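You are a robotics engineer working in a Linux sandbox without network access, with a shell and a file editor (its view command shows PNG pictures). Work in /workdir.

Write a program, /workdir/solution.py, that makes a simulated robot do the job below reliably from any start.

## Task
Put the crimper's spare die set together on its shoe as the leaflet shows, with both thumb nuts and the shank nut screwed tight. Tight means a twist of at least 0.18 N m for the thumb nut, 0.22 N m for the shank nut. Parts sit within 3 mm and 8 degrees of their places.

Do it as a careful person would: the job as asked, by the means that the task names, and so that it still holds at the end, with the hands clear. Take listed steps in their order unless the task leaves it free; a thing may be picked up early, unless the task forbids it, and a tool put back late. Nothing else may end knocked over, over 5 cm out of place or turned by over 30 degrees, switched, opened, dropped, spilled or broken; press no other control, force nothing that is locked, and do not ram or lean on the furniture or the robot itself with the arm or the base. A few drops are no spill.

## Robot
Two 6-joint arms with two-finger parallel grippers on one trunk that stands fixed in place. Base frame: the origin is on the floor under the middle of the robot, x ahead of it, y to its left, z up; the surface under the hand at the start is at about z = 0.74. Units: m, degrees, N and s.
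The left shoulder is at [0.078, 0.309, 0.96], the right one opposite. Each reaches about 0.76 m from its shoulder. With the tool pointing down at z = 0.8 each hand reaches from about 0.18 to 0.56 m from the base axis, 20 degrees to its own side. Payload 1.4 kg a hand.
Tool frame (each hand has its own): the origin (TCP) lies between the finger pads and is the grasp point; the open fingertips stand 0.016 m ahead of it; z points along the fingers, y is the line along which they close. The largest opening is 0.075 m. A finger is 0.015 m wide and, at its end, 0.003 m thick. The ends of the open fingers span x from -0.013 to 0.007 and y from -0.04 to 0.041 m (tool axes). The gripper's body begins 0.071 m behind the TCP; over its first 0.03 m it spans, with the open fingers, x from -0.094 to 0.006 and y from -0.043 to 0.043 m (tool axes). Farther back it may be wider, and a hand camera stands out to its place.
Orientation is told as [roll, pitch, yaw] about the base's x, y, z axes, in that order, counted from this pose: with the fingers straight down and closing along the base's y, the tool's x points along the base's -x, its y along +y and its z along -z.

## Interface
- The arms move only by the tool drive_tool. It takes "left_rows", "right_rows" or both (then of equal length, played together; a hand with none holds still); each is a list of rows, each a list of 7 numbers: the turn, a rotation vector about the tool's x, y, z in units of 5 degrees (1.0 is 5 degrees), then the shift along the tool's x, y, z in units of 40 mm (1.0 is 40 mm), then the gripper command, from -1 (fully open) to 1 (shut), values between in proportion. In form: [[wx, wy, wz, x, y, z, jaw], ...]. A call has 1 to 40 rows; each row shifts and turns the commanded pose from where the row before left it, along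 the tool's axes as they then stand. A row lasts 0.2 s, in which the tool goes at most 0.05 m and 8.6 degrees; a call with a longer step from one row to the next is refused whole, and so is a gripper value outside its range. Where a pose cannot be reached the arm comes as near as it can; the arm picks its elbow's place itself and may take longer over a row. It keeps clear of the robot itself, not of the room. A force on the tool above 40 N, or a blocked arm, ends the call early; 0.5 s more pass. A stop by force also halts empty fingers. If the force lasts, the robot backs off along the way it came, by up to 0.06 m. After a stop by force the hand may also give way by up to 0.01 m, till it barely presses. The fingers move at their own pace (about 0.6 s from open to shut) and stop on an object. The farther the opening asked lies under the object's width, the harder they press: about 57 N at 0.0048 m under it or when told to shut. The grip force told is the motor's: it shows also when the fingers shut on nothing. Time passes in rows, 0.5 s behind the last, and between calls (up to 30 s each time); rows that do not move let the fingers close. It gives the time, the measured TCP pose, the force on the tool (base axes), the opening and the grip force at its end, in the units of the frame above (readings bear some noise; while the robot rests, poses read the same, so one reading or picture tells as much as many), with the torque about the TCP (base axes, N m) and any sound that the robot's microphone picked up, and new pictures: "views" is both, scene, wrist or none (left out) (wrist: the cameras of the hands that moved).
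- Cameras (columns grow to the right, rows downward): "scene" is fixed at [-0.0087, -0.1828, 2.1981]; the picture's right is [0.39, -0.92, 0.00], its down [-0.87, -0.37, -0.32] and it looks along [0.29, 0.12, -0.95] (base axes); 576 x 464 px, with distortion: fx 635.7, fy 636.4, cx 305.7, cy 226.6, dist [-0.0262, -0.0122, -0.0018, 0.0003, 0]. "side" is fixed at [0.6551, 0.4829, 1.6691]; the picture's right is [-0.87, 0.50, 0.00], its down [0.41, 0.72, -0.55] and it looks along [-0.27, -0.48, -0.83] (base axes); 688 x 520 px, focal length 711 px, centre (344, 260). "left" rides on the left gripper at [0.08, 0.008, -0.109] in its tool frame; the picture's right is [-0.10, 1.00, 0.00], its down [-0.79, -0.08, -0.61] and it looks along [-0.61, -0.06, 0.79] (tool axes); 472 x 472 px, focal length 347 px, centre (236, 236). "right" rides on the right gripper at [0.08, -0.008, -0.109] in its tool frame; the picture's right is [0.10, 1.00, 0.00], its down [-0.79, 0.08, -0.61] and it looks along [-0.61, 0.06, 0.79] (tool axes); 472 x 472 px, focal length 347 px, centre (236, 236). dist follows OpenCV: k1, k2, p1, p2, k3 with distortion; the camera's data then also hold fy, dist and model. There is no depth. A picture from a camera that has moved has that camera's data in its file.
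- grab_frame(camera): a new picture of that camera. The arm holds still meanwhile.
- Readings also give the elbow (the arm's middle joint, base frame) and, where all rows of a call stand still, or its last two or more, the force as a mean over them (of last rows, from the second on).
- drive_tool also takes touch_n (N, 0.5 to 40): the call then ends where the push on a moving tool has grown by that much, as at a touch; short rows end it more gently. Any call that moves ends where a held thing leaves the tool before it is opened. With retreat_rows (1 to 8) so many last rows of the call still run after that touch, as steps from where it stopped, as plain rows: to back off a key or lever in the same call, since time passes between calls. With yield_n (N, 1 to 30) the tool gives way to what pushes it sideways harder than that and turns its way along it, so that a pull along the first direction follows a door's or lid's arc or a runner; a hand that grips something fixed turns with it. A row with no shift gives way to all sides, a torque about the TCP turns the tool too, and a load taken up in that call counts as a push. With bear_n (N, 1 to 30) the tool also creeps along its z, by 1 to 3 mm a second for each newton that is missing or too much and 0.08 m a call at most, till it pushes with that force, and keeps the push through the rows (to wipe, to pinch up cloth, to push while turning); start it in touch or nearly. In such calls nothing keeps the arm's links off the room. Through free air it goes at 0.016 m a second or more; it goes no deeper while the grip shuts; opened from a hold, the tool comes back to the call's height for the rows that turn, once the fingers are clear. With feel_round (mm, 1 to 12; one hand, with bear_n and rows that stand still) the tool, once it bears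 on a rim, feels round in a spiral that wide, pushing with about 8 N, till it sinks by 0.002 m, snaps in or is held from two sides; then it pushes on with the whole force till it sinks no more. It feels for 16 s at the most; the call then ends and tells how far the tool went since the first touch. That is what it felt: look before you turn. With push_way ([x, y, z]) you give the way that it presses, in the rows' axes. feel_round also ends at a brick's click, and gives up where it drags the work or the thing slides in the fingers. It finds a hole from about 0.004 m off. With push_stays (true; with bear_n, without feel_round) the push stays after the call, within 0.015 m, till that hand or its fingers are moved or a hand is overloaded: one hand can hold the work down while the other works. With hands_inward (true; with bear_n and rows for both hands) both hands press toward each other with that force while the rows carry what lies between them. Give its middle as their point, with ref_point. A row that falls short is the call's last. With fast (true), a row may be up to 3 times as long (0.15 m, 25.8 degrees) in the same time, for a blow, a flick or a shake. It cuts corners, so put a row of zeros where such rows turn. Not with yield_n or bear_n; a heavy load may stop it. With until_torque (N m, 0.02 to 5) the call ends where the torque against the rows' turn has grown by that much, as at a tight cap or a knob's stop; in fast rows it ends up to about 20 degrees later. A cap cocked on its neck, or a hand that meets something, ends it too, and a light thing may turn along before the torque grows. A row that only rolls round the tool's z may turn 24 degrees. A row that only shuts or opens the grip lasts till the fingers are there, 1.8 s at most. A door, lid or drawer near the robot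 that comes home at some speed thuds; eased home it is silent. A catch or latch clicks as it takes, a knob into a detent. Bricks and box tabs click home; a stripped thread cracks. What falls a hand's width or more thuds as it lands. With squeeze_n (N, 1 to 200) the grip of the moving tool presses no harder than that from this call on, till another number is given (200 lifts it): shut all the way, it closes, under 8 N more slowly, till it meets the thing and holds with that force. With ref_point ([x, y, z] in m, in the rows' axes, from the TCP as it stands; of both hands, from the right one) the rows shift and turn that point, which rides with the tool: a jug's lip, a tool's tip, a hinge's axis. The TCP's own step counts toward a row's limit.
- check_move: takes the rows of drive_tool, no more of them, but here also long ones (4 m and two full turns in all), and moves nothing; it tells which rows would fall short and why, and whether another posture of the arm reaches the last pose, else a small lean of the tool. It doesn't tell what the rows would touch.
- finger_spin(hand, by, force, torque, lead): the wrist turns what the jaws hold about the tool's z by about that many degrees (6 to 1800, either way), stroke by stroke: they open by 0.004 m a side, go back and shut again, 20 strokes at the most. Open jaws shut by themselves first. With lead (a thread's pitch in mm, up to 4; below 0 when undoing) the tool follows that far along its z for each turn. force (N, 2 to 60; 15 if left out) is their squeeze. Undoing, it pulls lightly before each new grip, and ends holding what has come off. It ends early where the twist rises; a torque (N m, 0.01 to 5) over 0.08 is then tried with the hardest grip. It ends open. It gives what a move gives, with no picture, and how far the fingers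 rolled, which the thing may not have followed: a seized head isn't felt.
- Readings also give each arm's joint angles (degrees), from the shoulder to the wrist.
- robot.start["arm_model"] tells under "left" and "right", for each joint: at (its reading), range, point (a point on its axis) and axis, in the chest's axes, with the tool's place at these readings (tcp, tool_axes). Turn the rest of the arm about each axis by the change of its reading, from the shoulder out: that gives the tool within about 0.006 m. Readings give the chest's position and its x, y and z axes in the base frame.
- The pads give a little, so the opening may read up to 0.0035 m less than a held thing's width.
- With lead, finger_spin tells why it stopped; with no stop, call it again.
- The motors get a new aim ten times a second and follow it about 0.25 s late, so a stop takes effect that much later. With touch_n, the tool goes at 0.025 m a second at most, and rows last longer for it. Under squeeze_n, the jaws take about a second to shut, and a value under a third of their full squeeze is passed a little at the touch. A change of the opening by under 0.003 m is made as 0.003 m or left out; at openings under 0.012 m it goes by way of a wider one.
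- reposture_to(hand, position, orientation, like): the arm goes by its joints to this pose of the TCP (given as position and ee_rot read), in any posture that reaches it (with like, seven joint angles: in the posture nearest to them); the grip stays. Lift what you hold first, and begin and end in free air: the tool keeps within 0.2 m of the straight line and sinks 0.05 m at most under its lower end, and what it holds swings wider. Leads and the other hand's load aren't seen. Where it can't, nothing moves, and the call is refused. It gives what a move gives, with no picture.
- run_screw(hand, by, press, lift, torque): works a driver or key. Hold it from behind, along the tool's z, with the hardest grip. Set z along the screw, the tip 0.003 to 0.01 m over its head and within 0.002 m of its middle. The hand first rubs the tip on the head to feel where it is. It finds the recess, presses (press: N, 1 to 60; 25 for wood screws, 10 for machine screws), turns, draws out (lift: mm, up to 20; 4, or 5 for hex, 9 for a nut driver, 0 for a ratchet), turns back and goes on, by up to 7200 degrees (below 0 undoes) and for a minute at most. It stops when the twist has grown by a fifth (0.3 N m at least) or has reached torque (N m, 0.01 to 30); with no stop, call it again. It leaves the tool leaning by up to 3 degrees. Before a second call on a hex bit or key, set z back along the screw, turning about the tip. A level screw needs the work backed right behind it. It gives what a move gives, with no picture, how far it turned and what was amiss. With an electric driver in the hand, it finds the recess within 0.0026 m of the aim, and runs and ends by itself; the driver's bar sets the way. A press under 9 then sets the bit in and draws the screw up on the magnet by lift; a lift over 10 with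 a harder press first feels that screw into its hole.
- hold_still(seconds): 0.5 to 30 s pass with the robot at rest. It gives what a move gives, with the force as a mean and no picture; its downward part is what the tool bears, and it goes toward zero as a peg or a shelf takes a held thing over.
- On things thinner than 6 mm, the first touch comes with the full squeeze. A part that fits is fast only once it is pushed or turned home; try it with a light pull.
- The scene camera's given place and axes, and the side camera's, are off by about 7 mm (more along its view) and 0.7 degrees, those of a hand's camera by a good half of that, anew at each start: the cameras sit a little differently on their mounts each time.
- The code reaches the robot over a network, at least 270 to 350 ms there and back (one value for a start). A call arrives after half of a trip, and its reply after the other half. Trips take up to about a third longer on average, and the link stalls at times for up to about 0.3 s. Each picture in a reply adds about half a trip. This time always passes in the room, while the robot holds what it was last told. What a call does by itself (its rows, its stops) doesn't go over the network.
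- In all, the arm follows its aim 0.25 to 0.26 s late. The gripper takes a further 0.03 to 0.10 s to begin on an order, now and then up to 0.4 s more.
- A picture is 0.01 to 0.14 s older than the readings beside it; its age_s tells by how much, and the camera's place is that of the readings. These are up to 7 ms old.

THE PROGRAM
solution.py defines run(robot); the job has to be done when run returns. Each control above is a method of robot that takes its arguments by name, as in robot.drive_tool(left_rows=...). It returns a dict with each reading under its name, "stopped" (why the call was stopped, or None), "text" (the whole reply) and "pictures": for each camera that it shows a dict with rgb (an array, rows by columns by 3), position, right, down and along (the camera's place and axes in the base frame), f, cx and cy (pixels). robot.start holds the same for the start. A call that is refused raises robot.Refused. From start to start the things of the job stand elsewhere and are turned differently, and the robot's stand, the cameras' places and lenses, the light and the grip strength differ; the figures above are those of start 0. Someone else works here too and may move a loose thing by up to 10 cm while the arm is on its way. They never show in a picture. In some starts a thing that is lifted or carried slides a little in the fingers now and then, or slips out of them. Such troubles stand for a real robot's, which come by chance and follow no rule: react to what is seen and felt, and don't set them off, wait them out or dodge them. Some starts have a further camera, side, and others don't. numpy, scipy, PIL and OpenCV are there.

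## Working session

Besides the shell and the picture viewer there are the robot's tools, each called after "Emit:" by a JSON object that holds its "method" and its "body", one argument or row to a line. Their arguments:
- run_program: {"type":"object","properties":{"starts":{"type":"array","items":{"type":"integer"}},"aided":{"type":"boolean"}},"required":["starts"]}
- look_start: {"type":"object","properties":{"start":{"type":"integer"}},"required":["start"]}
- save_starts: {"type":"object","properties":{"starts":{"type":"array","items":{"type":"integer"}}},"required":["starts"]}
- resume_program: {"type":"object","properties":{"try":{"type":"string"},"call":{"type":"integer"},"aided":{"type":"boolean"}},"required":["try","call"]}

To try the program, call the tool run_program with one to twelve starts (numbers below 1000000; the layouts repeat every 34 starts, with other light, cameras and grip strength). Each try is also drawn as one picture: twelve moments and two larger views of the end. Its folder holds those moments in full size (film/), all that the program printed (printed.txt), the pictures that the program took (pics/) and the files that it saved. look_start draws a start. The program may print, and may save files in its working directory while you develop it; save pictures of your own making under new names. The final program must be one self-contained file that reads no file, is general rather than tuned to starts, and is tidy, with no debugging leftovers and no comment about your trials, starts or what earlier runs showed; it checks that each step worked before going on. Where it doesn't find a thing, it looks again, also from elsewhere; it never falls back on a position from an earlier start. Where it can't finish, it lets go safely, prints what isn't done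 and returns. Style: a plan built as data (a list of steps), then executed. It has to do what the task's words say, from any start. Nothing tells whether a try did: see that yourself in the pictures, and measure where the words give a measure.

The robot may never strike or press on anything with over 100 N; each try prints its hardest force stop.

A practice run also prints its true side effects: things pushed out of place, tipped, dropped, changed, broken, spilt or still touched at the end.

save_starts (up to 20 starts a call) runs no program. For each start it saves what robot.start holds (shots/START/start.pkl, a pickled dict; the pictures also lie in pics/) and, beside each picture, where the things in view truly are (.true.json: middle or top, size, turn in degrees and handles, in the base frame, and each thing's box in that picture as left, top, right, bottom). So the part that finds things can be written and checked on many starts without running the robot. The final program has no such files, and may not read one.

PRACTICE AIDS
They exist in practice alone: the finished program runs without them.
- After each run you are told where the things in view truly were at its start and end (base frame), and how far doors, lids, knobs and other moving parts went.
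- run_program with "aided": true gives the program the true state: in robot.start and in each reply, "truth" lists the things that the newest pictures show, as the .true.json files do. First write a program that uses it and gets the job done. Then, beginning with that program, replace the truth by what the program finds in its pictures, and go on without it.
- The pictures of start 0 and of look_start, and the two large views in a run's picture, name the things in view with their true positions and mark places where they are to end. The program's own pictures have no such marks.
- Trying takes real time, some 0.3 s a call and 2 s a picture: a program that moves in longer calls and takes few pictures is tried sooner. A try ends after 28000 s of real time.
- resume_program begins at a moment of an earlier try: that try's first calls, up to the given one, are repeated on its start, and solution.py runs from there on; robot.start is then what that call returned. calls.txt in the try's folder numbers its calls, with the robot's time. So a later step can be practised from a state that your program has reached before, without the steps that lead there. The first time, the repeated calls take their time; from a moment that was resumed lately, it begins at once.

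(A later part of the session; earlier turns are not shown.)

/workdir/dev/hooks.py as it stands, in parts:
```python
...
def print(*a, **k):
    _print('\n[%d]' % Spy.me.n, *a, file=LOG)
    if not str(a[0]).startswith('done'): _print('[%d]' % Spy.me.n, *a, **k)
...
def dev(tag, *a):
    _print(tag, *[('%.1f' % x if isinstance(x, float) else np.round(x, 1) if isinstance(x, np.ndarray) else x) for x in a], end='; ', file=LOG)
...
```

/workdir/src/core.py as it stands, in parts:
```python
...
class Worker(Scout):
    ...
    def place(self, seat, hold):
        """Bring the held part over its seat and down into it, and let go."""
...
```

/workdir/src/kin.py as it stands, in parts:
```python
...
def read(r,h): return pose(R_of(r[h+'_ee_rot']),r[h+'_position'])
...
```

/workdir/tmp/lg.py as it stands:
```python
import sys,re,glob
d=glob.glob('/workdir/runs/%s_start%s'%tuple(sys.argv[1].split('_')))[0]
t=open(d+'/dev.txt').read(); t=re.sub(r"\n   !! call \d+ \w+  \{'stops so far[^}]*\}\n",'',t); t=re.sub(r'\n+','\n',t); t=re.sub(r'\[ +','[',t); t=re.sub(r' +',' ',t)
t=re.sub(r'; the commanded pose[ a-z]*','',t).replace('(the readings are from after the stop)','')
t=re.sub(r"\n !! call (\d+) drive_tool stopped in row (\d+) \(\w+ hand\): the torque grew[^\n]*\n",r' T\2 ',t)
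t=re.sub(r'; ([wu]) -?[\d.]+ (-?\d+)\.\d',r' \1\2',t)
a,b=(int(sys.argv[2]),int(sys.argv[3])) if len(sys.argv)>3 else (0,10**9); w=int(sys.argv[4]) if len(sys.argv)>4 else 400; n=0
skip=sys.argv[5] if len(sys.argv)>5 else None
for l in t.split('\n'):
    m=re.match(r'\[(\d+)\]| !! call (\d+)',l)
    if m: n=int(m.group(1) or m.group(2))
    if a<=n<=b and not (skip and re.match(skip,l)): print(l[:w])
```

Emit:
{"method": "run_program", "body": {
  "starts": [170,174,176,177,180,181,183,185,186,188,190,192]
}}

```text
start 170: the program ran to its end; ended at 1888 s after 885 calls; force stops 0; side effects: none; picture: runs/036_start170/film.png
truly, at the start (base frame, m): die block middle [0.33, -0.025, 0.751], turned -141.0 degrees; die clamp middle [0.293, -0.155, 0.745], turned 105.0 degrees; guide pillar middle [0.374, 0.202, 0.794], turned -85.0 degrees; die spring middle [0.651, 0.164, 0.762], turned 100.0 degrees; die clamp middle [0.252, -0.231, 0.745], turned -107.0 degrees; guide pillar middle [0.381, 0.112, 0.794], turned -85.0 degrees; die spring middle [0.455, 0.067, 0.762], turned 119.0 degrees; strip stop pin middle [0.434, 0.267, 0.753], turned 73.0 degrees; punch plate middle [0.528, -0.388, 0.763], turned 100.0 degrees; curling punch middle [0.255, -0.007, 0.763], turned -169.0 degrees; thumb nut middle [0.351, -0.1, 0.747], turned -93.0 degrees; thumb nut middle [0.386, -0.542, 0.747], turned 0.0 degrees; shank nut middle [0.254, -0.44, 0.757], turned -132.0 degrees; pin holder middle [0.338, 0.154, 0.754], turned -85.0 degrees; die parts board middle [0.372, -0.345, 0.744], turned -90.0 degrees; plate rest middle [0.529, -0.329, 0.747], turned -86.0 degrees
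truly, at the end (base frame, m): die block middle [0.437, -0.08, 0.769], turned 90.0 degrees; die clamp middle [0.438, -0.049, 0.769], turned 90.0 degrees; guide pillar middle [0.436, -0.156, 0.79], turned -48.0 degrees; die spring middle [0.436, -0.156, 0.786], turned 88.0 degrees; die clamp middle [0.437, -0.11, 0.769], turned -90.0 degrees; guide pillar middle [0.438, -0.004, 0.79], turned -91.0 degrees; strip stop pin middle [0.4, -0.08, 0.764], turned 59.0 degrees; punch plate middle [0.437, -0.08, 0.819], turned -92.0 degrees; curling punch middle [0.437, -0.08, 0.815], turned 135.0 degrees; thumb nut middle [0.437, -0.049, 0.781], turned -25.0 degrees; thumb nut middle [0.437, -0.111, 0.781], turned 112.0 degrees; shank nut middle [0.437, -0.08, 0.843], turned 55.0 degrees; die parts board middle [0.372, -0.345, 0.744], turned -90.0 degrees
cpu 313

start 174: the program ran to its end; ended at 2138 s after 984 calls; force stops 0; side effects: none; picture: runs/036_start174/film.png
truly, at the start (base frame, m): die block middle [0.533, -0.476, 0.751], turned 67.0 degrees; die clamp middle [0.362, 0.004, 0.745], turned 143.0 degrees; guide pillar middle [0.589, 0.271, 0.794], turned -94.0 degrees; die spring middle [0.618, 0.107, 0.762], turned -113.0 degrees; die clamp middle [0.355, -0.383, 0.745], turned -17.0 degrees; guide pillar middle [0.583, 0.181, 0.794], turned -94.0 degrees; die spring middle [0.417, 0.018, 0.762], turned -116.0 degrees; strip stop pin middle [0.659, 0.298, 0.753], turned -19.0 degrees; punch plate middle [0.445, -0.152, 0.756], turned 0.0 degrees; curling punch middle [0.43, 0.174, 0.763], turned -154.0 degrees; thumb nut middle [0.48, -0.358, 0.755], turned -57.0 degrees; thumb nut middle [0.448, -0.437, 0.747], turned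 -69.0 degrees; shank nut middle [0.354, -0.283, 0.756], turned -152.0 degrees; die parts board middle [0.472, -0.295, 0.744], turned -90.0 degrees; plate rest middle [0.617, -0.295, 0.747], turned -90.0 degrees; pin holder middle [0.546, 0.228, 0.754], turned -94.0 degrees
truly, at the end (base frame, m): die block middle [0.537, -0.029, 0.769], turned 90.0 degrees; die clamp middle [0.537, 0.002, 0.769], turned -89.0 degrees; guide pillar middle [0.536, -0.106, 0.79], turned -132.0 degrees; die spring middle [0.538, 0.046, 0.786], turned -160.0 degrees; die clamp middle [0.538, -0.061, 0.769], turned -90.0 degrees; guide pillar middle [0.538, 0.046, 0.79], turned -101.0 degrees; die spring middle [0.536, -0.106, 0.786], turned -105.0 degrees; strip stop pin middle [0.5, -0.03, 0.764], turned -33.0 degrees; punch plate middle [0.537, -0.029, 0.819], turned -92.0 degrees; curling punch middle [0.537, -0.03, 0.815], turned -169.0 degrees; thumb nut middle [0.537, 0.001, 0.781], turned -22.0 degrees; thumb nut middle [0.537, -0.061, 0.781], turned -2.0 degrees; shank nut middle [0.537, -0.029, 0.843], turned 112.0 degrees
cpu 418

start 176: the program ran to its end; ended at 2083 s after 938 calls; force stops 0; side effects: none; picture: runs/036_start176/film.png
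truly, at the start (base frame, m): die block middle [0.522, -0.073, 0.759], turned 115.0 degrees; die clamp middle [0.423, 0.103, 0.745], turned 47.0 degrees; guide pillar middle [0.577, 0.381, 0.794], turned -104.0 degrees; die spring middle [0.36, 0.346, 0.762], turned 3.0 degrees; die clamp middle [0.351, -0.257, 0.745], turned 177.0 degrees; guide pillar middle [0.556, 0.293, 0.794], turned -104.0 degrees; die spring middle [0.357, 0.219, 0.762], turned 40.0 degrees; strip stop pin middle [0.41, 0.293, 0.753], turned -172.0 degrees; punch plate middle [0.62, -0.325, 0.761], turned 103.0 degrees; curling punch middle [0.676, 0.366, 0.763], turned -139.0 degrees; thumb nut middle [0.446, 0.013, 0.747], turned 44.0 degrees; thumb nut middle [0.462, -0.381, 0.747], turned -42.0 degrees; shank nut middle [0.326, -0.181, 0.757], turned 24.0 degrees; pin holder middle [0.528, 0.346, 0.754], turned -104.0 degrees; die parts board middle [0.472, -0.195, 0.744], turned -90.0 degrees
truly, at the end (base frame, m): die block middle [0.537, 0.07, 0.769], turned 90.0 degrees; die clamp middle [0.537, 0.102, 0.769], turned 90.0 degrees; guide pillar middle [0.536, -0.006, 0.79], turned -136.0 degrees; die spring middle [0.536, -0.006, 0.786], turned 46.0 degrees; die clamp middle [0.537, 0.039, 0.769], turned 89.0 degrees; guide pillar middle [0.538, 0.146, 0.79], turned -123.0 degrees; die spring middle [0.538, 0.146, 0.786], turned 150.0 degrees; strip stop pin middle [0.5, 0.07, 0.764], turned -171.0 degrees; punch plate middle [0.537, 0.071, 0.819], turned 88.0 degrees; curling punch middle [0.537, 0.071, 0.815], turned 176.0 degrees; thumb nut middle [0.537, 0.101, 0.781], turned -7.0 degrees; thumb nut middle [0.537, 0.039, 0.781], turned 60.0 degrees; shank nut middle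 [0.537, 0.071, 0.843], turned -97.0 degrees
cpu 312

start 177: the program ran to its end; ended at 2143 s after 929 calls; force stops 0; side effects: none; picture: runs/036_start177/film.png
truly, at the start (base frame, m): die block middle [0.298, -0.362, 0.757], turned 107.0 degrees; die clamp middle [0.306, 0.054, 0.745], turned -42.0 degrees; guide pillar middle [0.449, 0.331, 0.794], turned -89.0 degrees; die spring middle [0.239, 0.234, 0.762], turned -80.0 degrees; die clamp middle [0.269, -0.1, 0.745], turned 12.0 degrees; guide pillar middle [0.45, 0.241, 0.794], turned -89.0 degrees; die spring middle [0.336, 0.432, 0.762], turned -126.0 degrees; strip stop pin middle [0.433, 0.19, 0.753], turned -68.0 degrees; punch plate middle [0.606, -0.291, 0.759], turned 3.0 degrees; curling punch middle [0.547, 0.334, 0.763], turned 71.0 degrees; thumb nut middle [0.326, -0.041, 0.747], turned -43.0 degrees; thumb nut middle [0.333, -0.307, 0.755], turned -143.0 degrees; shank nut middle [0.275, -0.22, 0.765], turned -126.0 degrees; pin holder middle [0.409, 0.286, 0.754], turned -89.0 degrees; die parts board middle [0.336, -0.248, 0.744], turned -97.0 degrees; leaflet middle [0.625, 0.065, 0.873], turned -88.0 degrees
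truly, at the end (base frame, m): die block middle [0.437, 0.02, 0.769], turned 90.0 degrees; die clamp middle [0.437, 0.051, 0.769], turned -90.0 degrees; guide pillar middle [0.436, -0.056, 0.79], turned -124.0 degrees; die spring middle [0.438, 0.096, 0.786], turned -126.0 degrees; die clamp middle [0.437, -0.011, 0.769], turned 89.0 degrees; guide pillar middle [0.438, 0.096, 0.79], turned -102.0 degrees; die spring middle [0.436, -0.056, 0.786], turned 67.0 degrees; strip stop pin middle [0.4, 0.02, 0.764], turned 13.0 degrees; punch plate middle [0.437, 0.021, 0.819], turned 88.0 degrees; curling punch middle [0.437, 0.021, 0.815], turned 11.0 degrees; thumb nut middle [0.437, 0.051, 0.781], turned -92.0 degrees; thumb nut middle [0.437, -0.011, 0.781], turned -24.0 degrees; shank nut middle [0.437, 0.021, 0.843], turned 0.0 degrees
cpu 409

start 180: the program ran to its end; ended at 2011 s after 958 calls; force stops 0; side effects: none; picture: runs/036_start180/film.png
truly, at the start (base frame, m): die block middle [0.582, -0.034, 0.751], turned -173.0 degrees; die clamp middle [0.383, -0.139, 0.745], turned 114.0 degrees; guide pillar middle [0.38, 0.259, 0.794], turned -60.0 degrees; die spring middle [0.531, 0.158, 0.762], turned -74.0 degrees; die clamp middle [0.306, -0.303, 0.745], turned -109.0 degrees; guide pillar middle [0.424, 0.18, 0.794], turned -60.0 degrees; die spring middle [0.582, 0.114, 0.762], turned 40.0 degrees; strip stop pin middle [0.608, 0.245, 0.753], turned -154.0 degrees; punch plate middle [0.61, -0.368, 0.757], turned -20.0 degrees; curling punch middle [0.577, 0.037, 0.763], turned 163.0 degrees; thumb nut middle [0.287, -0.12, 0.747], turned 116.0 degrees; thumb nut middle [0.313, -0.246, 0.747], turned 4.0 degrees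; shank nut middle [0.486, -0.22, 0.765], turned 166.0 degrees; pin holder middle [0.367, 0.2, 0.754], turned -60.0 degrees; die parts board middle [0.429, -0.324, 0.744], turned -90.0 degrees; plate rest middle [0.569, -0.27, 0.747], turned -82.0 degrees
truly, at the end (base frame, m): die block middle [0.487, -0.03, 0.769], turned -90.0 degrees; die clamp middle [0.487, 0.001, 0.769], turned 90.0 degrees; guide pillar middle [0.486, -0.106, 0.79], turned -171.0 degrees; die spring middle [0.486, -0.106, 0.786], turned -99.0 degrees; die clamp middle [0.486, -0.061, 0.769], turned -89.0 degrees; guide pillar middle [0.488, 0.046, 0.79], turned -79.0 degrees; die spring middle [0.488, 0.046, 0.786], turned -37.0 degrees; strip stop pin middle [0.45, -0.03, 0.764], turned -143.0 degrees; punch plate middle [0.487, -0.03, 0.819], turned 88.0 degrees; curling punch middle [0.487, -0.03, 0.815], turned 133.0 degrees; thumb nut middle [0.487, 0.001, 0.781], turned 94.0 degrees; thumb nut middle [0.487, -0.061, 0.781], turned 7.0 degrees; shank nut middle [0.487, -0.03, 0.843], turned 70.0 degrees
[36] die block in its pocket: the die block is not where it was
[339] thumb nut tight on the right stud: the right arm stopped: stopped in row 8 (right hand): the held thing left the tool; the commanded pose is now the measured one
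[706] punch plate on the pillars: the punch plate has slipped
cpu 310

start 181: the program ran to its end; ended at 2148 s after 1002 calls; force stops 0; side effects: none; picture: runs/036_start181/film.png
truly, at the start (base frame, m): die block middle [0.642, 0.077, 0.751], turned 126.0 degrees; die clamp middle [0.499, -0.178, 0.753], turned -57.0 degrees; guide pillar middle [0.435, 0.356, 0.794], turned -54.0 degrees; die spring middle [0.426, 0.164, 0.762], turned -11.0 degrees; die clamp middle [0.362, -0.193, 0.745], turned 36.0 degrees; guide pillar middle [0.487, 0.282, 0.794], turned -54.0 degrees; die spring middle [0.674, 0.379, 0.762], turned -42.0 degrees; strip stop pin middle [0.56, -0.038, 0.753], turned 29.0 degrees; punch plate middle [0.544, -0.324, 0.75], turned -170.0 degrees; curling punch middle [0.369, 0.047, 0.763], turned 133.0 degrees; thumb nut middle [0.442, 0.088, 0.747], turned -92.0 degrees; thumb nut middle [0.391, -0.337, 0.747], turned -138.0 degrees; shank nut middle [0.359, -0.049, 0.757], turned 17.0 degrees; pin holder middle [0.428, 0.296, 0.754], turned -54.0 degrees; die parts board middle [0.491, -0.177, 0.744], turned -93.0 degrees
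truly, at the end (base frame, m): die block middle [0.537, 0.071, 0.769], turned 90.0 degrees; die clamp middle [0.537, 0.102, 0.769], turned -90.0 degrees; guide pillar middle [0.536, -0.006, 0.79], turned -45.0 degrees; die spring middle [0.538, 0.146, 0.786], turned -12.0 degrees; die clamp middle [0.536, 0.04, 0.769], turned 90.0 degrees; guide pillar middle [0.538, 0.146, 0.79], turned -56.0 degrees; die spring middle [0.536, -0.005, 0.786], turned -96.0 degrees; strip stop pin middle [0.5, 0.07, 0.764], turned -61.0 degrees; punch plate middle [0.537, 0.07, 0.819], turned -92.0 degrees; curling punch middle [0.537, 0.07, 0.815], turned -179.0 degrees; thumb nut middle [0.537, 0.101, 0.781], turned 10.0 degrees; thumb nut middle [0.537, 0.039, 0.781], turned -164.0 degrees; shank nut middle [0.537, 0.07, 0.843], turned 103.0 degrees
cpu 369

start 183: the program ran to its end; ended at 1925 s after 874 calls; force stops 0; side effects: none; picture: runs/036_start183/film.png
truly, at the start (base frame, m): die block middle [0.292, -0.31, 0.751], turned -156.0 degrees; die clamp middle [0.397, -0.151, 0.745], turned 171.0 degrees; guide pillar middle [0.444, 0.321, 0.794], turned -58.0 degrees; die spring middle [0.581, -0.115, 0.762], turned 155.0 degrees; die clamp middle [0.29, -0.162, 0.745], turned -1.0 degrees; guide pillar middle [0.492, 0.245, 0.794], turned -58.0 degrees; die spring middle [0.588, 0.019, 0.762], turned 113.0 degrees; strip stop pin middle [0.44, 0.125, 0.753], turned -87.0 degrees; punch plate middle [0.455, -0.459, 0.756], turned -129.0 degrees; curling punch middle [0.506, 0.279, 0.763], turned 110.0 degrees; thumb nut middle [0.349, 0.106, 0.747], turned 155.0 degrees; thumb nut middle [0.292, -0.366, 0.747], turned 12.0 degrees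; shank nut middle [0.363, -0.277, 0.765], turned 157.0 degrees; die parts board middle [0.429, -0.307, 0.744], turned -99.0 degrees; pin holder middle [0.434, 0.262, 0.754], turned -58.0 degrees; plate rest middle [0.567, -0.295, 0.747], turned -90.0 degrees
truly, at the end (base frame, m): die block middle [0.487, -0.03, 0.769], turned -90.0 degrees; die clamp middle [0.487, 0.001, 0.769], turned -91.0 degrees; guide pillar middle [0.486, -0.106, 0.79], turned -169.0 degrees; die spring middle [0.486, -0.106, 0.786], turned -163.0 degrees; die clamp middle [0.487, -0.061, 0.769], turned 90.0 degrees; guide pillar middle [0.488, 0.046, 0.79], turned -79.0 degrees; die spring middle [0.487, 0.046, 0.786], turned 110.0 degrees; strip stop pin middle [0.45, -0.03, 0.764], turned -58.0 degrees; punch plate middle [0.487, -0.03, 0.819], turned -92.0 degrees; thumb nut middle [0.487, 0.001, 0.781], turned 165.0 degrees; thumb nut middle [0.487, -0.061, 0.781], turned -49.0 degrees; shank nut middle [0.487, -0.03, 0.843], turned 3.0 degrees
cpu 254

start 185: the program ran to its end; ended at 2215 s after 1020 calls; force stops 0; side effects: none; picture: runs/036_start185/film.png
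truly, at the start (base frame, m): die block middle [0.48, -0.264, 0.759], turned 83.0 degrees; die clamp middle [0.431, 0.063, 0.745], turned 135.0 degrees; guide pillar middle [0.611, 0.377, 0.794], turned -60.0 degrees; die spring middle [0.678, 0.056, 0.762], turned 23.0 degrees; die clamp middle [0.711, -0.317, 0.745], turned -159.0 degrees; guide pillar middle [0.657, 0.299, 0.794], turned -60.0 degrees; die spring middle [0.393, 0.292, 0.762], turned -43.0 degrees; strip stop pin middle [0.414, 0.171, 0.753], turned 103.0 degrees; punch plate middle [0.498, -0.058, 0.756], turned -177.0 degrees; curling punch middle [0.48, 0.279, 0.763], turned 123.0 degrees; thumb nut middle [0.449, -0.159, 0.755], turned -4.0 degrees; thumb nut middle [0.395, -0.226, 0.747], turned -97.0 degrees; shank nut middle [0.412, -0.306, 0.757], turned -122.0 degrees; die parts board middle [0.522, -0.195, 0.744], turned -90.0 degrees; pin holder middle [0.599, 0.318, 0.754], turned -60.0 degrees; plate rest middle [0.667, -0.195, 0.747], turned -90.0 degrees
truly, at the end (base frame, m): die block middle [0.587, 0.071, 0.769], turned 90.0 degrees; die clamp middle [0.586, 0.101, 0.769], turned 90.0 degrees; guide pillar middle [0.586, -0.006, 0.79], turned -78.0 degrees; die spring middle [0.588, 0.146, 0.786], turned -2.0 degrees; die clamp middle [0.587, 0.039, 0.769], turned 90.0 degrees; guide pillar middle [0.588, 0.146, 0.79], turned -79.0 degrees; die spring middle [0.586, -0.006, 0.786], turned -143.0 degrees; strip stop pin middle [0.55, 0.07, 0.764], turned 163.0 degrees; punch plate middle [0.587, 0.071, 0.819], turned -92.0 degrees; curling punch middle [0.587, 0.071, 0.815], turned 43.0 degrees; thumb nut middle [0.587, 0.101, 0.781], turned -17.0 degrees; thumb nut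 middle [0.587, 0.039, 0.781], turned -109.0 degrees; shank nut middle [0.587, 0.071, 0.843], turned 175.0 degrees
cpu 330

start 186: the program ran to its end; ended at 2120 s after 973 calls; force stops 0; side effects: none; picture: runs/036_start186/film.png
truly, at the start (base frame, m): die block middle [0.285, -0.239, 0.751], turned -23.0 degrees; die clamp middle [0.311, -0.014, 0.745], turned -71.0 degrees; guide pillar middle [0.496, 0.254, 0.794], turned -92.0 degrees; die spring middle [0.345, 0.167, 0.762], turned 59.0 degrees; die clamp middle [0.332, -0.138, 0.745], turned -70.0 degrees; guide pillar middle [0.493, 0.164, 0.794], turned -92.0 degrees; die spring middle [0.519, 0.357, 0.762], turned 14.0 degrees; strip stop pin middle [0.549, 0.277, 0.753], turned 47.0 degrees; punch plate middle [0.568, -0.244, 0.764], turned -72.0 degrees; curling punch middle [0.42, 0.352, 0.763], turned -123.0 degrees; thumb nut middle [0.569, 0.059, 0.747], turned -67.0 degrees; thumb nut middle [0.466, -0.209, 0.755], turned -77.0 degrees; shank nut middle [0.326, -0.435, 0.757], turned 160.0 degrees; pin holder middle [0.455, 0.21, 0.754], turned -92.0 degrees; die parts board middle [0.405, -0.292, 0.744], turned -88.0 degrees
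truly, at the end (base frame, m): die block middle [0.487, -0.03, 0.769], turned 90.0 degrees; die clamp middle [0.488, 0.001, 0.769], turned -90.0 degrees; guide pillar middle [0.486, -0.106, 0.79], turned -145.0 degrees; die spring middle [0.488, 0.046, 0.786], turned -61.0 degrees; die clamp middle [0.487, -0.061, 0.769], turned 90.0 degrees; guide pillar middle [0.488, 0.046, 0.79], turned -101.0 degrees; die spring middle [0.486, -0.106, 0.786], turned -29.0 degrees; strip stop pin middle [0.45, -0.03, 0.764], turned 31.0 degrees; punch plate middle [0.487, -0.03, 0.819], turned -92.0 degrees; curling punch middle [0.487, -0.03, 0.815], turned -144.0 degrees; thumb nut middle [0.487, 0.001, 0.781], turned -117.0 degrees; thumb nut middle [0.487, -0.061, 0.781], turned -173.0 degrees; shank nut middle [0.487, -0.03, 0.843], turned 103.0 degrees
[119] clamp on the right stud: the right arm stopped: stopped in row 5 (right hand): the held thing left the tool; the commanded pose is now the measured one
[349] thumb nut tight on the left stud: the right arm stopped: stopped in row 3 (right hand): the held thing left the tool; the commanded pose is now the measured one
cpu 301

start 188: the program ran to its end; ended at 1970 s after 913 calls; force stops 0; side effects: none; picture: runs/036_start188/film.png
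truly, at the start (base frame, m): die block middle [0.279, -0.167, 0.756], turned 130.0 degrees; die clamp middle [0.303, -0.234, 0.753], turned -124.0 degrees; guide pillar middle [0.455, 0.339, 0.794], turned -107.0 degrees; die spring middle [0.537, 0.146, 0.762], turned -158.0 degrees; die clamp middle [0.532, -0.13, 0.745], turned -95.0 degrees; guide pillar middle [0.429, 0.253, 0.794], turned -107.0 degrees; die spring middle [0.537, -0.008, 0.762], turned -10.0 degrees; strip stop pin middle [0.598, 0.334, 0.753], turned 68.0 degrees; punch plate middle [0.604, -0.282, 0.754], turned 171.0 degrees; curling punch middle [0.287, 0.132, 0.763], turned 166.0 degrees; thumb nut middle [0.311, 0.009, 0.747], turned 110.0 degrees; thumb nut middle [0.294, -0.105, 0.747], turned 167.0 degrees; shank nut middle [0.237, -0.268, 0.757], turned -41.0 degrees; pin holder middle [0.403, 0.308, 0.754], turned -107.0 degrees; die parts board middle [0.369, -0.25, 0.744], turned -93.0 degrees; plate rest middle [0.538, -0.283, 0.747], turned -96.0 degrees
truly, at the end (base frame, m): die block middle [0.437, 0.02, 0.769], turned -90.0 degrees; die clamp middle [0.436, -0.011, 0.769], turned -90.0 degrees; guide pillar middle [0.436, -0.055, 0.79], turned -147.0 degrees; die spring middle [0.438, 0.097, 0.786], turned -53.0 degrees; die clamp middle [0.437, 0.051, 0.769], turned -91.0 degrees; guide pillar middle [0.438, 0.097, 0.79], turned -136.0 degrees; die spring middle [0.436, -0.055, 0.786], turned -79.0 degrees; strip stop pin middle [0.4, 0.02, 0.764], turned 25.0 degrees; punch plate middle [0.437, 0.021, 0.819], turned -92.0 degrees; curling punch middle [0.437, 0.021, 0.815], turned 151.0 degrees; thumb nut middle [0.437, 0.051, 0.781], turned 48.0 degrees; thumb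 nut middle [0.437, -0.011, 0.781], turned -150.0 degrees; shank nut middle [0.437, 0.021, 0.843], turned 162.0 degrees
[39] die block in its pocket: the die block is not where it was
[601] spring over the left pillar: the left arm stopped: stopped in row 5 (left hand): the held thing left the tool; the commanded pose is now the measured one
cpu 330

start 190: the program ran to its end; ended at 2080 s after 973 calls; force stops 0; side effects: none; picture: runs/036_start190/film.png
truly, at the start (base frame, m): die block middle [0.349, -0.338, 0.751], turned -64.0 degrees; die clamp middle [0.404, -0.059, 0.745], turned 108.0 degrees; guide pillar middle [0.57, 0.239, 0.794], turned -108.0 degrees; die spring middle [0.378, 0.287, 0.762], turned 6.0 degrees; die clamp middle [0.445, -0.204, 0.753], turned 122.0 degrees; guide pillar middle [0.542, 0.154, 0.794], turned -108.0 degrees; die spring middle [0.71, 0.246, 0.762], turned 96.0 degrees; strip stop pin middle [0.428, 0.0, 0.753], turned -88.0 degrees; punch plate middle [0.617, -0.316, 0.764], turned -80.0 degrees; curling punch middle [0.37, 0.119, 0.763], turned -1.0 degrees; thumb nut middle [0.62, -0.023, 0.747], turned -74.0 degrees; thumb nut middle [0.362, -0.144, 0.747], turned -53.0 degrees; shank nut middle [0.404, -0.424, 0.757], turned 57.0 degrees; pin holder middle [0.518, 0.209, 0.754], turned -108.0 degrees; die parts board middle [0.469, -0.306, 0.744], turned -93.0 degrees
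truly, at the end (base frame, m): die block middle [0.537, -0.03, 0.769], turned -90.0 degrees; die clamp middle [0.537, 0.001, 0.769], turned 90.0 degrees; guide pillar middle [0.537, -0.106, 0.79], turned -147.0 degrees; die spring middle [0.537, -0.106, 0.786], turned 41.0 degrees; die clamp middle [0.537, -0.062, 0.769], turned -90.0 degrees; guide pillar middle [0.537, 0.046, 0.79], turned -124.0 degrees; die spring middle [0.536, 0.046, 0.786], turned 37.0 degrees; strip stop pin middle [0.5, -0.03, 0.764], turned -103.0 degrees; punch plate middle [0.536, -0.029, 0.819], turned -90.0 degrees; curling punch middle [0.537, -0.029, 0.815], turned 0.0 degrees; thumb nut middle [0.537, 0.001, 0.781], turned -35.0 degrees; thumb nut middle [0.537, -0.061, 0.781], turned 42.0 degrees; shank nut middle [0.536, -0.029, 0.843], turned -169.0 degrees
cpu 304

start 192: the program ran to its end; ended at 1909 s after 907 calls; force stops 0; side effects: none; picture: runs/036_start192/film.png
truly, at the start (base frame, m): die block middle [0.416, 0.094, 0.751], turned 3.0 degrees; die clamp middle [0.466, -0.365, 0.745], turned 42.0 degrees; guide pillar middle [0.541, 0.366, 0.794], turned -89.0 degrees; die spring middle [0.398, 0.23, 0.762], turned -70.0 degrees; die clamp middle [0.409, 0.033, 0.745], turned -48.0 degrees; guide pillar middle [0.543, 0.276, 0.794], turned -89.0 degrees; die spring middle [0.452, 0.181, 0.762], turned 137.0 degrees; strip stop pin middle [0.383, 0.372, 0.753], turned -8.0 degrees; punch plate middle [0.623, -0.111, 0.764], turned -84.0 degrees; curling punch middle [0.417, 0.507, 0.763], turned 95.0 degrees; thumb nut middle [0.611, 0.055, 0.747], turned -175.0 degrees; thumb nut middle [0.448, -0.037, 0.747], turned 40.0 degrees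; shank nut middle [0.421, -0.251, 0.765], turned 105.0 degrees; pin holder middle [0.502, 0.32, 0.754], turned -89.0 degrees; die parts board middle [0.472, -0.195, 0.744], turned -90.0 degrees
truly, at the end (base frame, m): die block middle [0.537, 0.071, 0.769], turned 90.0 degrees; die clamp middle [0.536, 0.039, 0.769], turned 90.0 degrees; guide pillar middle [0.536, -0.006, 0.79], turned -124.0 degrees; die spring middle [0.536, -0.006, 0.786], turned -19.0 degrees; die clamp middle [0.536, 0.102, 0.769], turned 90.0 degrees; guide pillar middle [0.538, 0.146, 0.79], turned -102.0 degrees; die spring middle [0.538, 0.146, 0.786], turned 107.0 degrees; strip stop pin middle [0.5, 0.07, 0.764], turned -23.0 degrees; punch plate middle [0.537, 0.071, 0.819], turned -92.0 degrees; curling punch middle [0.537, 0.071, 0.815], turned 19.0 degrees; thumb nut middle [0.537, 0.101, 0.781], turned 134.0 degrees; thumb nut middle [0.537, 0.039, 0.781], turned 11.0 degrees; shank nut middle [0.537, 0.071, 0.843], turned -160.0 degrees
cpu 286
```

View /workdir/runs/036_start170/film.png

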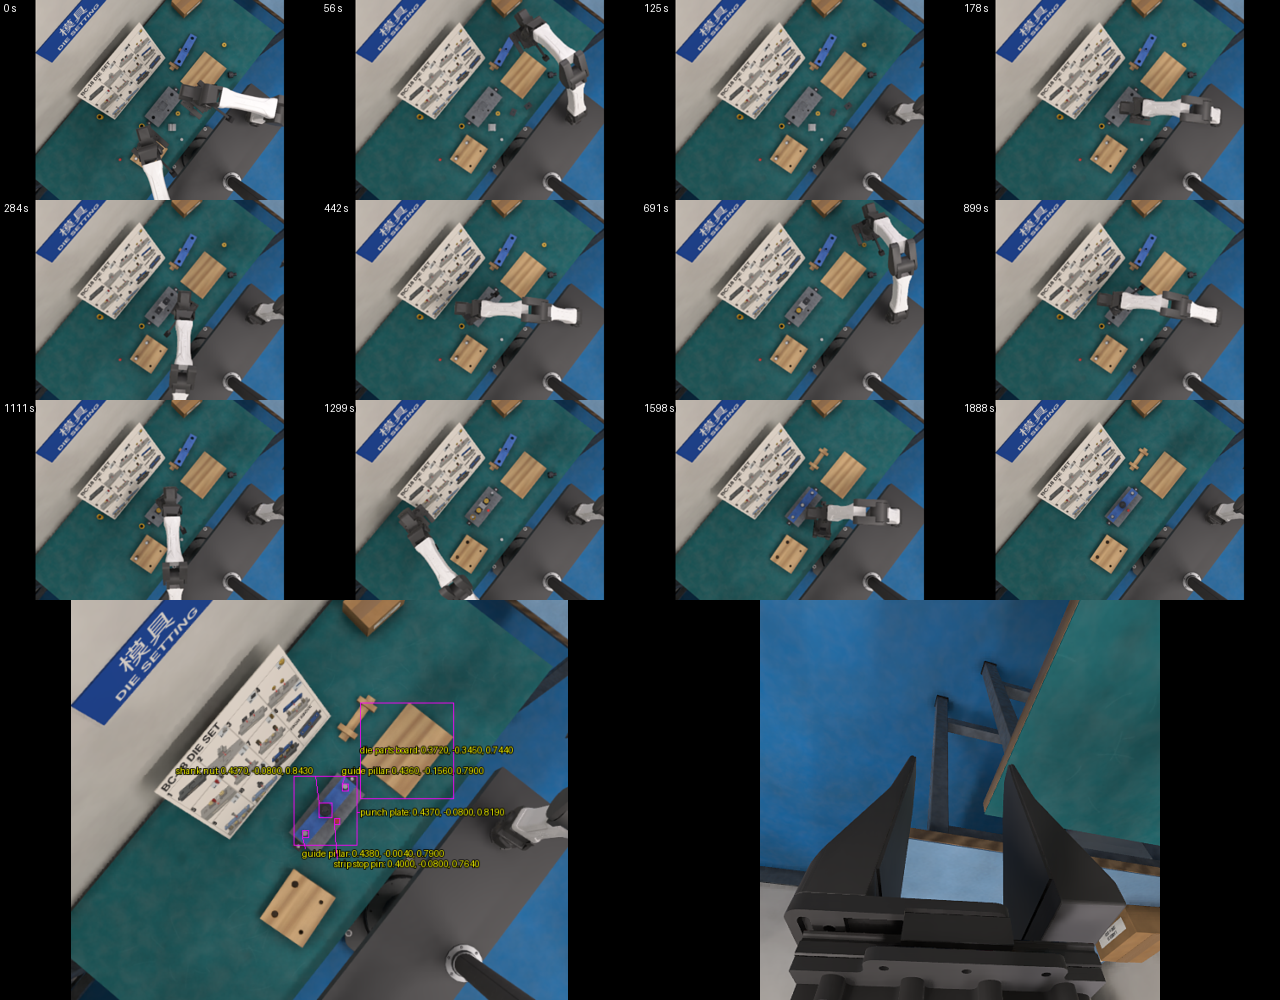

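```bash
cd /workdir; cp -r parts tmp/parts_036; cat > tmp/sum.py <<'E'
import sys,re,glob
for d in sorted(glob.glob('/workdir/runs/%s_start*'%sys.argv[1])):
    t=open(d+'/dev.txt').read(); print('==',d.split('start')[1],'picks',t.count('PICK'),'overs',t.count('over ['),'forgot',re.findall(r'\[(\d+)\] FORGOT ([a-z ]+)',t))
    out=[]
    for seg in t.split('SCREW ')[1:]:
        seg=seg.split('PICK')[0]; head=re.match(r'(\w)\w+ tilt (\d+) sweep (\S+) (\S+);',seg); w=re.findall(r'w \S+ (\S+);',seg); z=re.findall(r'\nz (\S+)',seg)
        e=np=[float(x) for x in re.findall(r'\be (\S+) ',seg)]
        out.append('%s t%s n%d z%s..%s drift%.0f w%d:%s'%(head.group(1),head.group(2),len(z),z[0] if z else '',z[-1] if z else '',max(e or [0]),len(w),','.join('%.0f'%float(x) for x in w[-3:])))
    print('   ',' | '.join(out))
    print('    sits',' '.join('%s/%s/%s'%m for m in re.findall(r'sits (\S+) (\S+) (\S+);',t) if float(m[0])<6 and (float(m[0])>1.5 or abs(float(m[1]))>1.3 and not 4<float(m[1])<7 or float(m[2])>3)), '| multi',[(m.group(1),m.group(2).count('over')) for m in re.finditer(r'PICK ([a-z ]+?) (?:left|right)[^\n]*\n+\[\d+\] place([^\n]*)',t) if m.group(2).count('over')>1])
E
python tmp/sum.py 036
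```

```text
== 170 picks 15 overs 15 forgot []
    r t10 n15 z5.4..-0.1 drift2 w3:22,36,37 | r t0 n15 z5.1..1.3 drift2 w5:29,34,37 | r t10 n8 z5.0..0.9 drift2 w16:39,45,49
    sits 0.5/1.7/0.0 | multi []
== 174 picks 14 overs 14 forgot []
    l t40 n22 z5.7..-0.2 drift6 w12:21,30,39 | r t30 n18 z6.0..-0.0 drift2 w9:28,33,38 | r t40 n11 z5.5..1.5 drift2 w11:43,44,50
    sits 0.7/1.4/0.5 0.4/1.5/0.2 | multi []
== 176 picks 14 overs 14 forgot []
    l t20 n17 z5.8..-0.5 drift2 w9:31,30,39 | l t30 n20 z5.8..-0.4 drift2 w7:22,31,38 | l t40 n10 z5.6..1.3 drift2 w14:32,36,64
    sits 0.3/2.1/0.7 | multi []
== 177 picks 15 overs 15 forgot [('712', 'punch')]
    l t0 n15 z5.6..0.1 drift2 w5:31,34,40 | l t10 n15 z5.9..1.4 drift2 w9:30,33,34 | l t10 n8 z4.8..-0.3 drift3 w14:37,39,54
    sits 0.5/-1.4/0.9 0.1/1.8/0.3 | multi []
== 180 picks 17 overs 14 forgot [('36', 'die block')]
    l t20 n16 z6.0..0.0 drift2 w11:27,38,42 | r t10 n15 z5.3..0.1 drift1 w4:29,33,39 | r t20 n9 z5.9..1.5 drift4 w12:40,46,48
    sits 2.4/4.3/7.7 2.4/6.3/8.1 2.4/6.9/8.1 | multi []
== 181 picks 16 overs 16 forgot []
    l t20 n16 z5.6..-0.2 drift1 w3:19,35,35 | l t30 n18 z5.9..-0.1 drift2 w5:19,32,35 | l t30 n10 z5.3..0.5 drift2 w18:42,48,49
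    sits  | multi []
== 183 picks 13 overs 13 forgot []
    l t20 n16 z5.9..-0.2 drift3 w6:27,33,42 | r t10 n15 z5.9..-0.0 drift2 w2:28,43 | r t20 n10 z7.6..1.7 drift3 w15:41,43,49
    sits 0.4/1.8/0.3 1.9/4.9/5.6 0.2/1.4/0.8 | multi []
== 185 picks 15 overs 16 forgot [('151', 'clamp')]
    l t40 n21 z6.0..-0.4 drift2 w6:18,31,42 | l t50 n21 z5.9..-0.0 drift2 w16:18,31,44 | l t50 n12 z5.2..0.9 drift4 w10:42,45,47
    sits 0.5/1.4/0.6 | multi [('clamp', 2)]
== 186 picks 15 overs 14 forgot []
    r t40 n16 z6.0..-0.3 drift4 w5:21,25,30 | l t30 n1 z-0.1..-0.1 drift0 w7:17,43,37 | r t10 n15 z5.9..0.1 drift2 w2:30,40 | r t30 n11 z5.6..1.5 drift5 w20:43,41,52
    sits  | multi []
== 188 picks 14 overs 14 forgot [('39', 'die block')]
    l t0 n15 z5.6..-0.5 drift2 w9:29,33,41 | r t10 n15 z5.6..0.5 drift3 w5:27,34,38 | l t10 n8 z4.9..0.4 drift4 w12:42,45,52
    sits  | multi [('punch plate', 2)]
== 190 picks 14 overs 14 forgot []
    r t40 n22 z5.9..-0.1 drift3 w10:29,37,31 | r t30 n18 z5.9..-0.0 drift2 w3:16,32,39 | r t40 n12 z5.4..1.3 drift3 w23:39,48,54
    sits 0.3/1.4/0.6 | multi []
== 192 picks 13 overs 13 forgot []
    l t20 n16 z6.0..-0.4 drift2 w10:30,32,41 | l t40 n17 z6.0..-0.3 drift3 w9:29,33,35 | l t30 n12 z5.1..0.6 drift2 w4:32,53,38
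    sits  | multi []
```

```bash
cd /workdir && grep -ho "'[a-z ]*\(sound\|heard\|microphone\)[^}]*" runs/03[2-6]*/dev.txt | sort | uniq -c | head; grep -h "!! call" runs/036*/dev.txt | sed 's/[0-9.]\+/#/g' | cut -c1-170 | sort | uniq -c | sort -rn | head -20; python tmp/lg.py 036_180 690 790 400; python tmp/lg.py 036_186 330 375 300;  python tmp/lg.py 036_188 590 720 400
```

```text
     15    !! call # drive_tool stopped in row # (right hand): the torque grew by the amount asked; the commanded pose is  {}
     13    !! call # drive_tool stopped in row # (left hand): the torque grew by the amount asked; the commanded pose is n {}
      3    !! call # drive_tool stopped in row # (right hand): the held thing left the tool; the commanded pose is now the {}
      1    !! call # drive_tool stopped in row # (left hand): the held thing left the tool; the commanded pose is now the  {}
[690] t=1472 PICK punch plate right direct tilt 8 cost 2.2 opening 38.4; 
[706] punch plate on the pillars: the punch plate has slipped
in 0 25.5; in 0 18.8; in 0 12.6; in 0 5.9; in 0 1.5; in 0 1.2; in 0 1.1; 
[720] FOUND punch plate 0.81/0.81 at [0.321, -0.008, 0.75] tilt 0 sits 156.8 -68.8 7.3; 
[722] t=1522 PICK punch plate right direct tilt 15 cost 1.5 opening 58.0; 
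[736] place direct cost 0.7 drop 0 width 39.7 slid [2.9 -0.1 -0.3 -0.2 0.4 0. ]; over [-0.7 0.3 32.3 -0.4 -0.2 0. ]; in 0 27.4; in 0 23.9; in 0 17.4; in 0 11.1; in 0 5.6; in 0 0.6; sits 0.4 0.4 0.4; 
[753] done: punch plate on the pillars
sits 112.3 -52.6 0.5; 
[757] t=1582 PICK punch left direct tilt 30 cost 0.4 opening 34.0; 
[771] place direct cost 1.2 drop 0 width 14.6 slid [1.5 -0.3 -1.4 0.4 0.6 -0.3]; over [-0.7 0.5 36.4 0.4 -0.1 -0.3]; in 0 24.7; in 0 14.7; in 0 4.8; in 0 2.3; in 0 2.3; in 2 1.8; in 3.5 1.8; sits 0.5 0.4 0.6; 
 !! call 349 drive_tool stopped in row 3 (right hand): the held thing left the tool{}
[349] thumb nut tight on the left stud: the right arm stopped: stopped in row 3 (right hand): the held thing left the tool
SCREW left tilt 30 sweep 30.0 -100.0; 
z -0.1 take [0.3 -0.6 1.2] w8 w14 w-1 w12 w17 w43 w37; sits 0.5 -0.2 0.2; 
[373] done: thumb nut tight on the left stud
sits 149.4 -25.9 0.1; 
 !! call 601 drive_tool stopped in row 5 (left hand): the held thing left the tool{}
[601] spring over the left pillar: the left arm stopped: stopped in row 5 (left hand): the held thing left the tool
[637] weak spring 0.51/0.56 at [0.519, 0.178, 0.752] tilt 91 
[639] FOUND spring 0.68/0.72 at [0.518, 0.179, 0.753] tilt 91 sits 107.2 -11.1 91.9; 
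[641] t=1400 PICK spring left direct tilt 45 cost 3.2 opening 44.0; 
[654] place direct cost 4.3 drop 10 width 25.5 slid [1.5 -0. 0. 0.4 0.7 -0. ]; over [0.2 -0.8 75.9 0.1 -0.3 0.1]; in 0 64.6; in 0 53.6; in 0 43.4; in 0 33.8; in 0 25.2; in 0 16.2; in 0 6.7; sits 0.1 1.3 0.9; 
[672] done: spring over the left pillar
sits 111.5 -25.7 1.2; 
[675] t=1483 PICK spring left direct tilt 29 cost 0.7 opening 44.0; 
[687] place direct cost 0.9 drop 0 width 25.5 slid [0.6 -0.1 -0.2 0.1 -0.1 -0. ]; over [0.3 -0.3 73.7 0. -0.2 -0.2]; in 0 62.4; in 0 51.8; in 0 41.7; in 0 31.3; in 0 20.8; in 0 11.5; in 0 2.1; in 0 0.1; sits 0.4 -0.2 0.3; 
[709] done: spring over the right pillar
sits 345.8 -65.4 81.1; 
[712] t=1547 PICK punch plate right direct tilt 28 cost 0.9 opening 58.0; 
```

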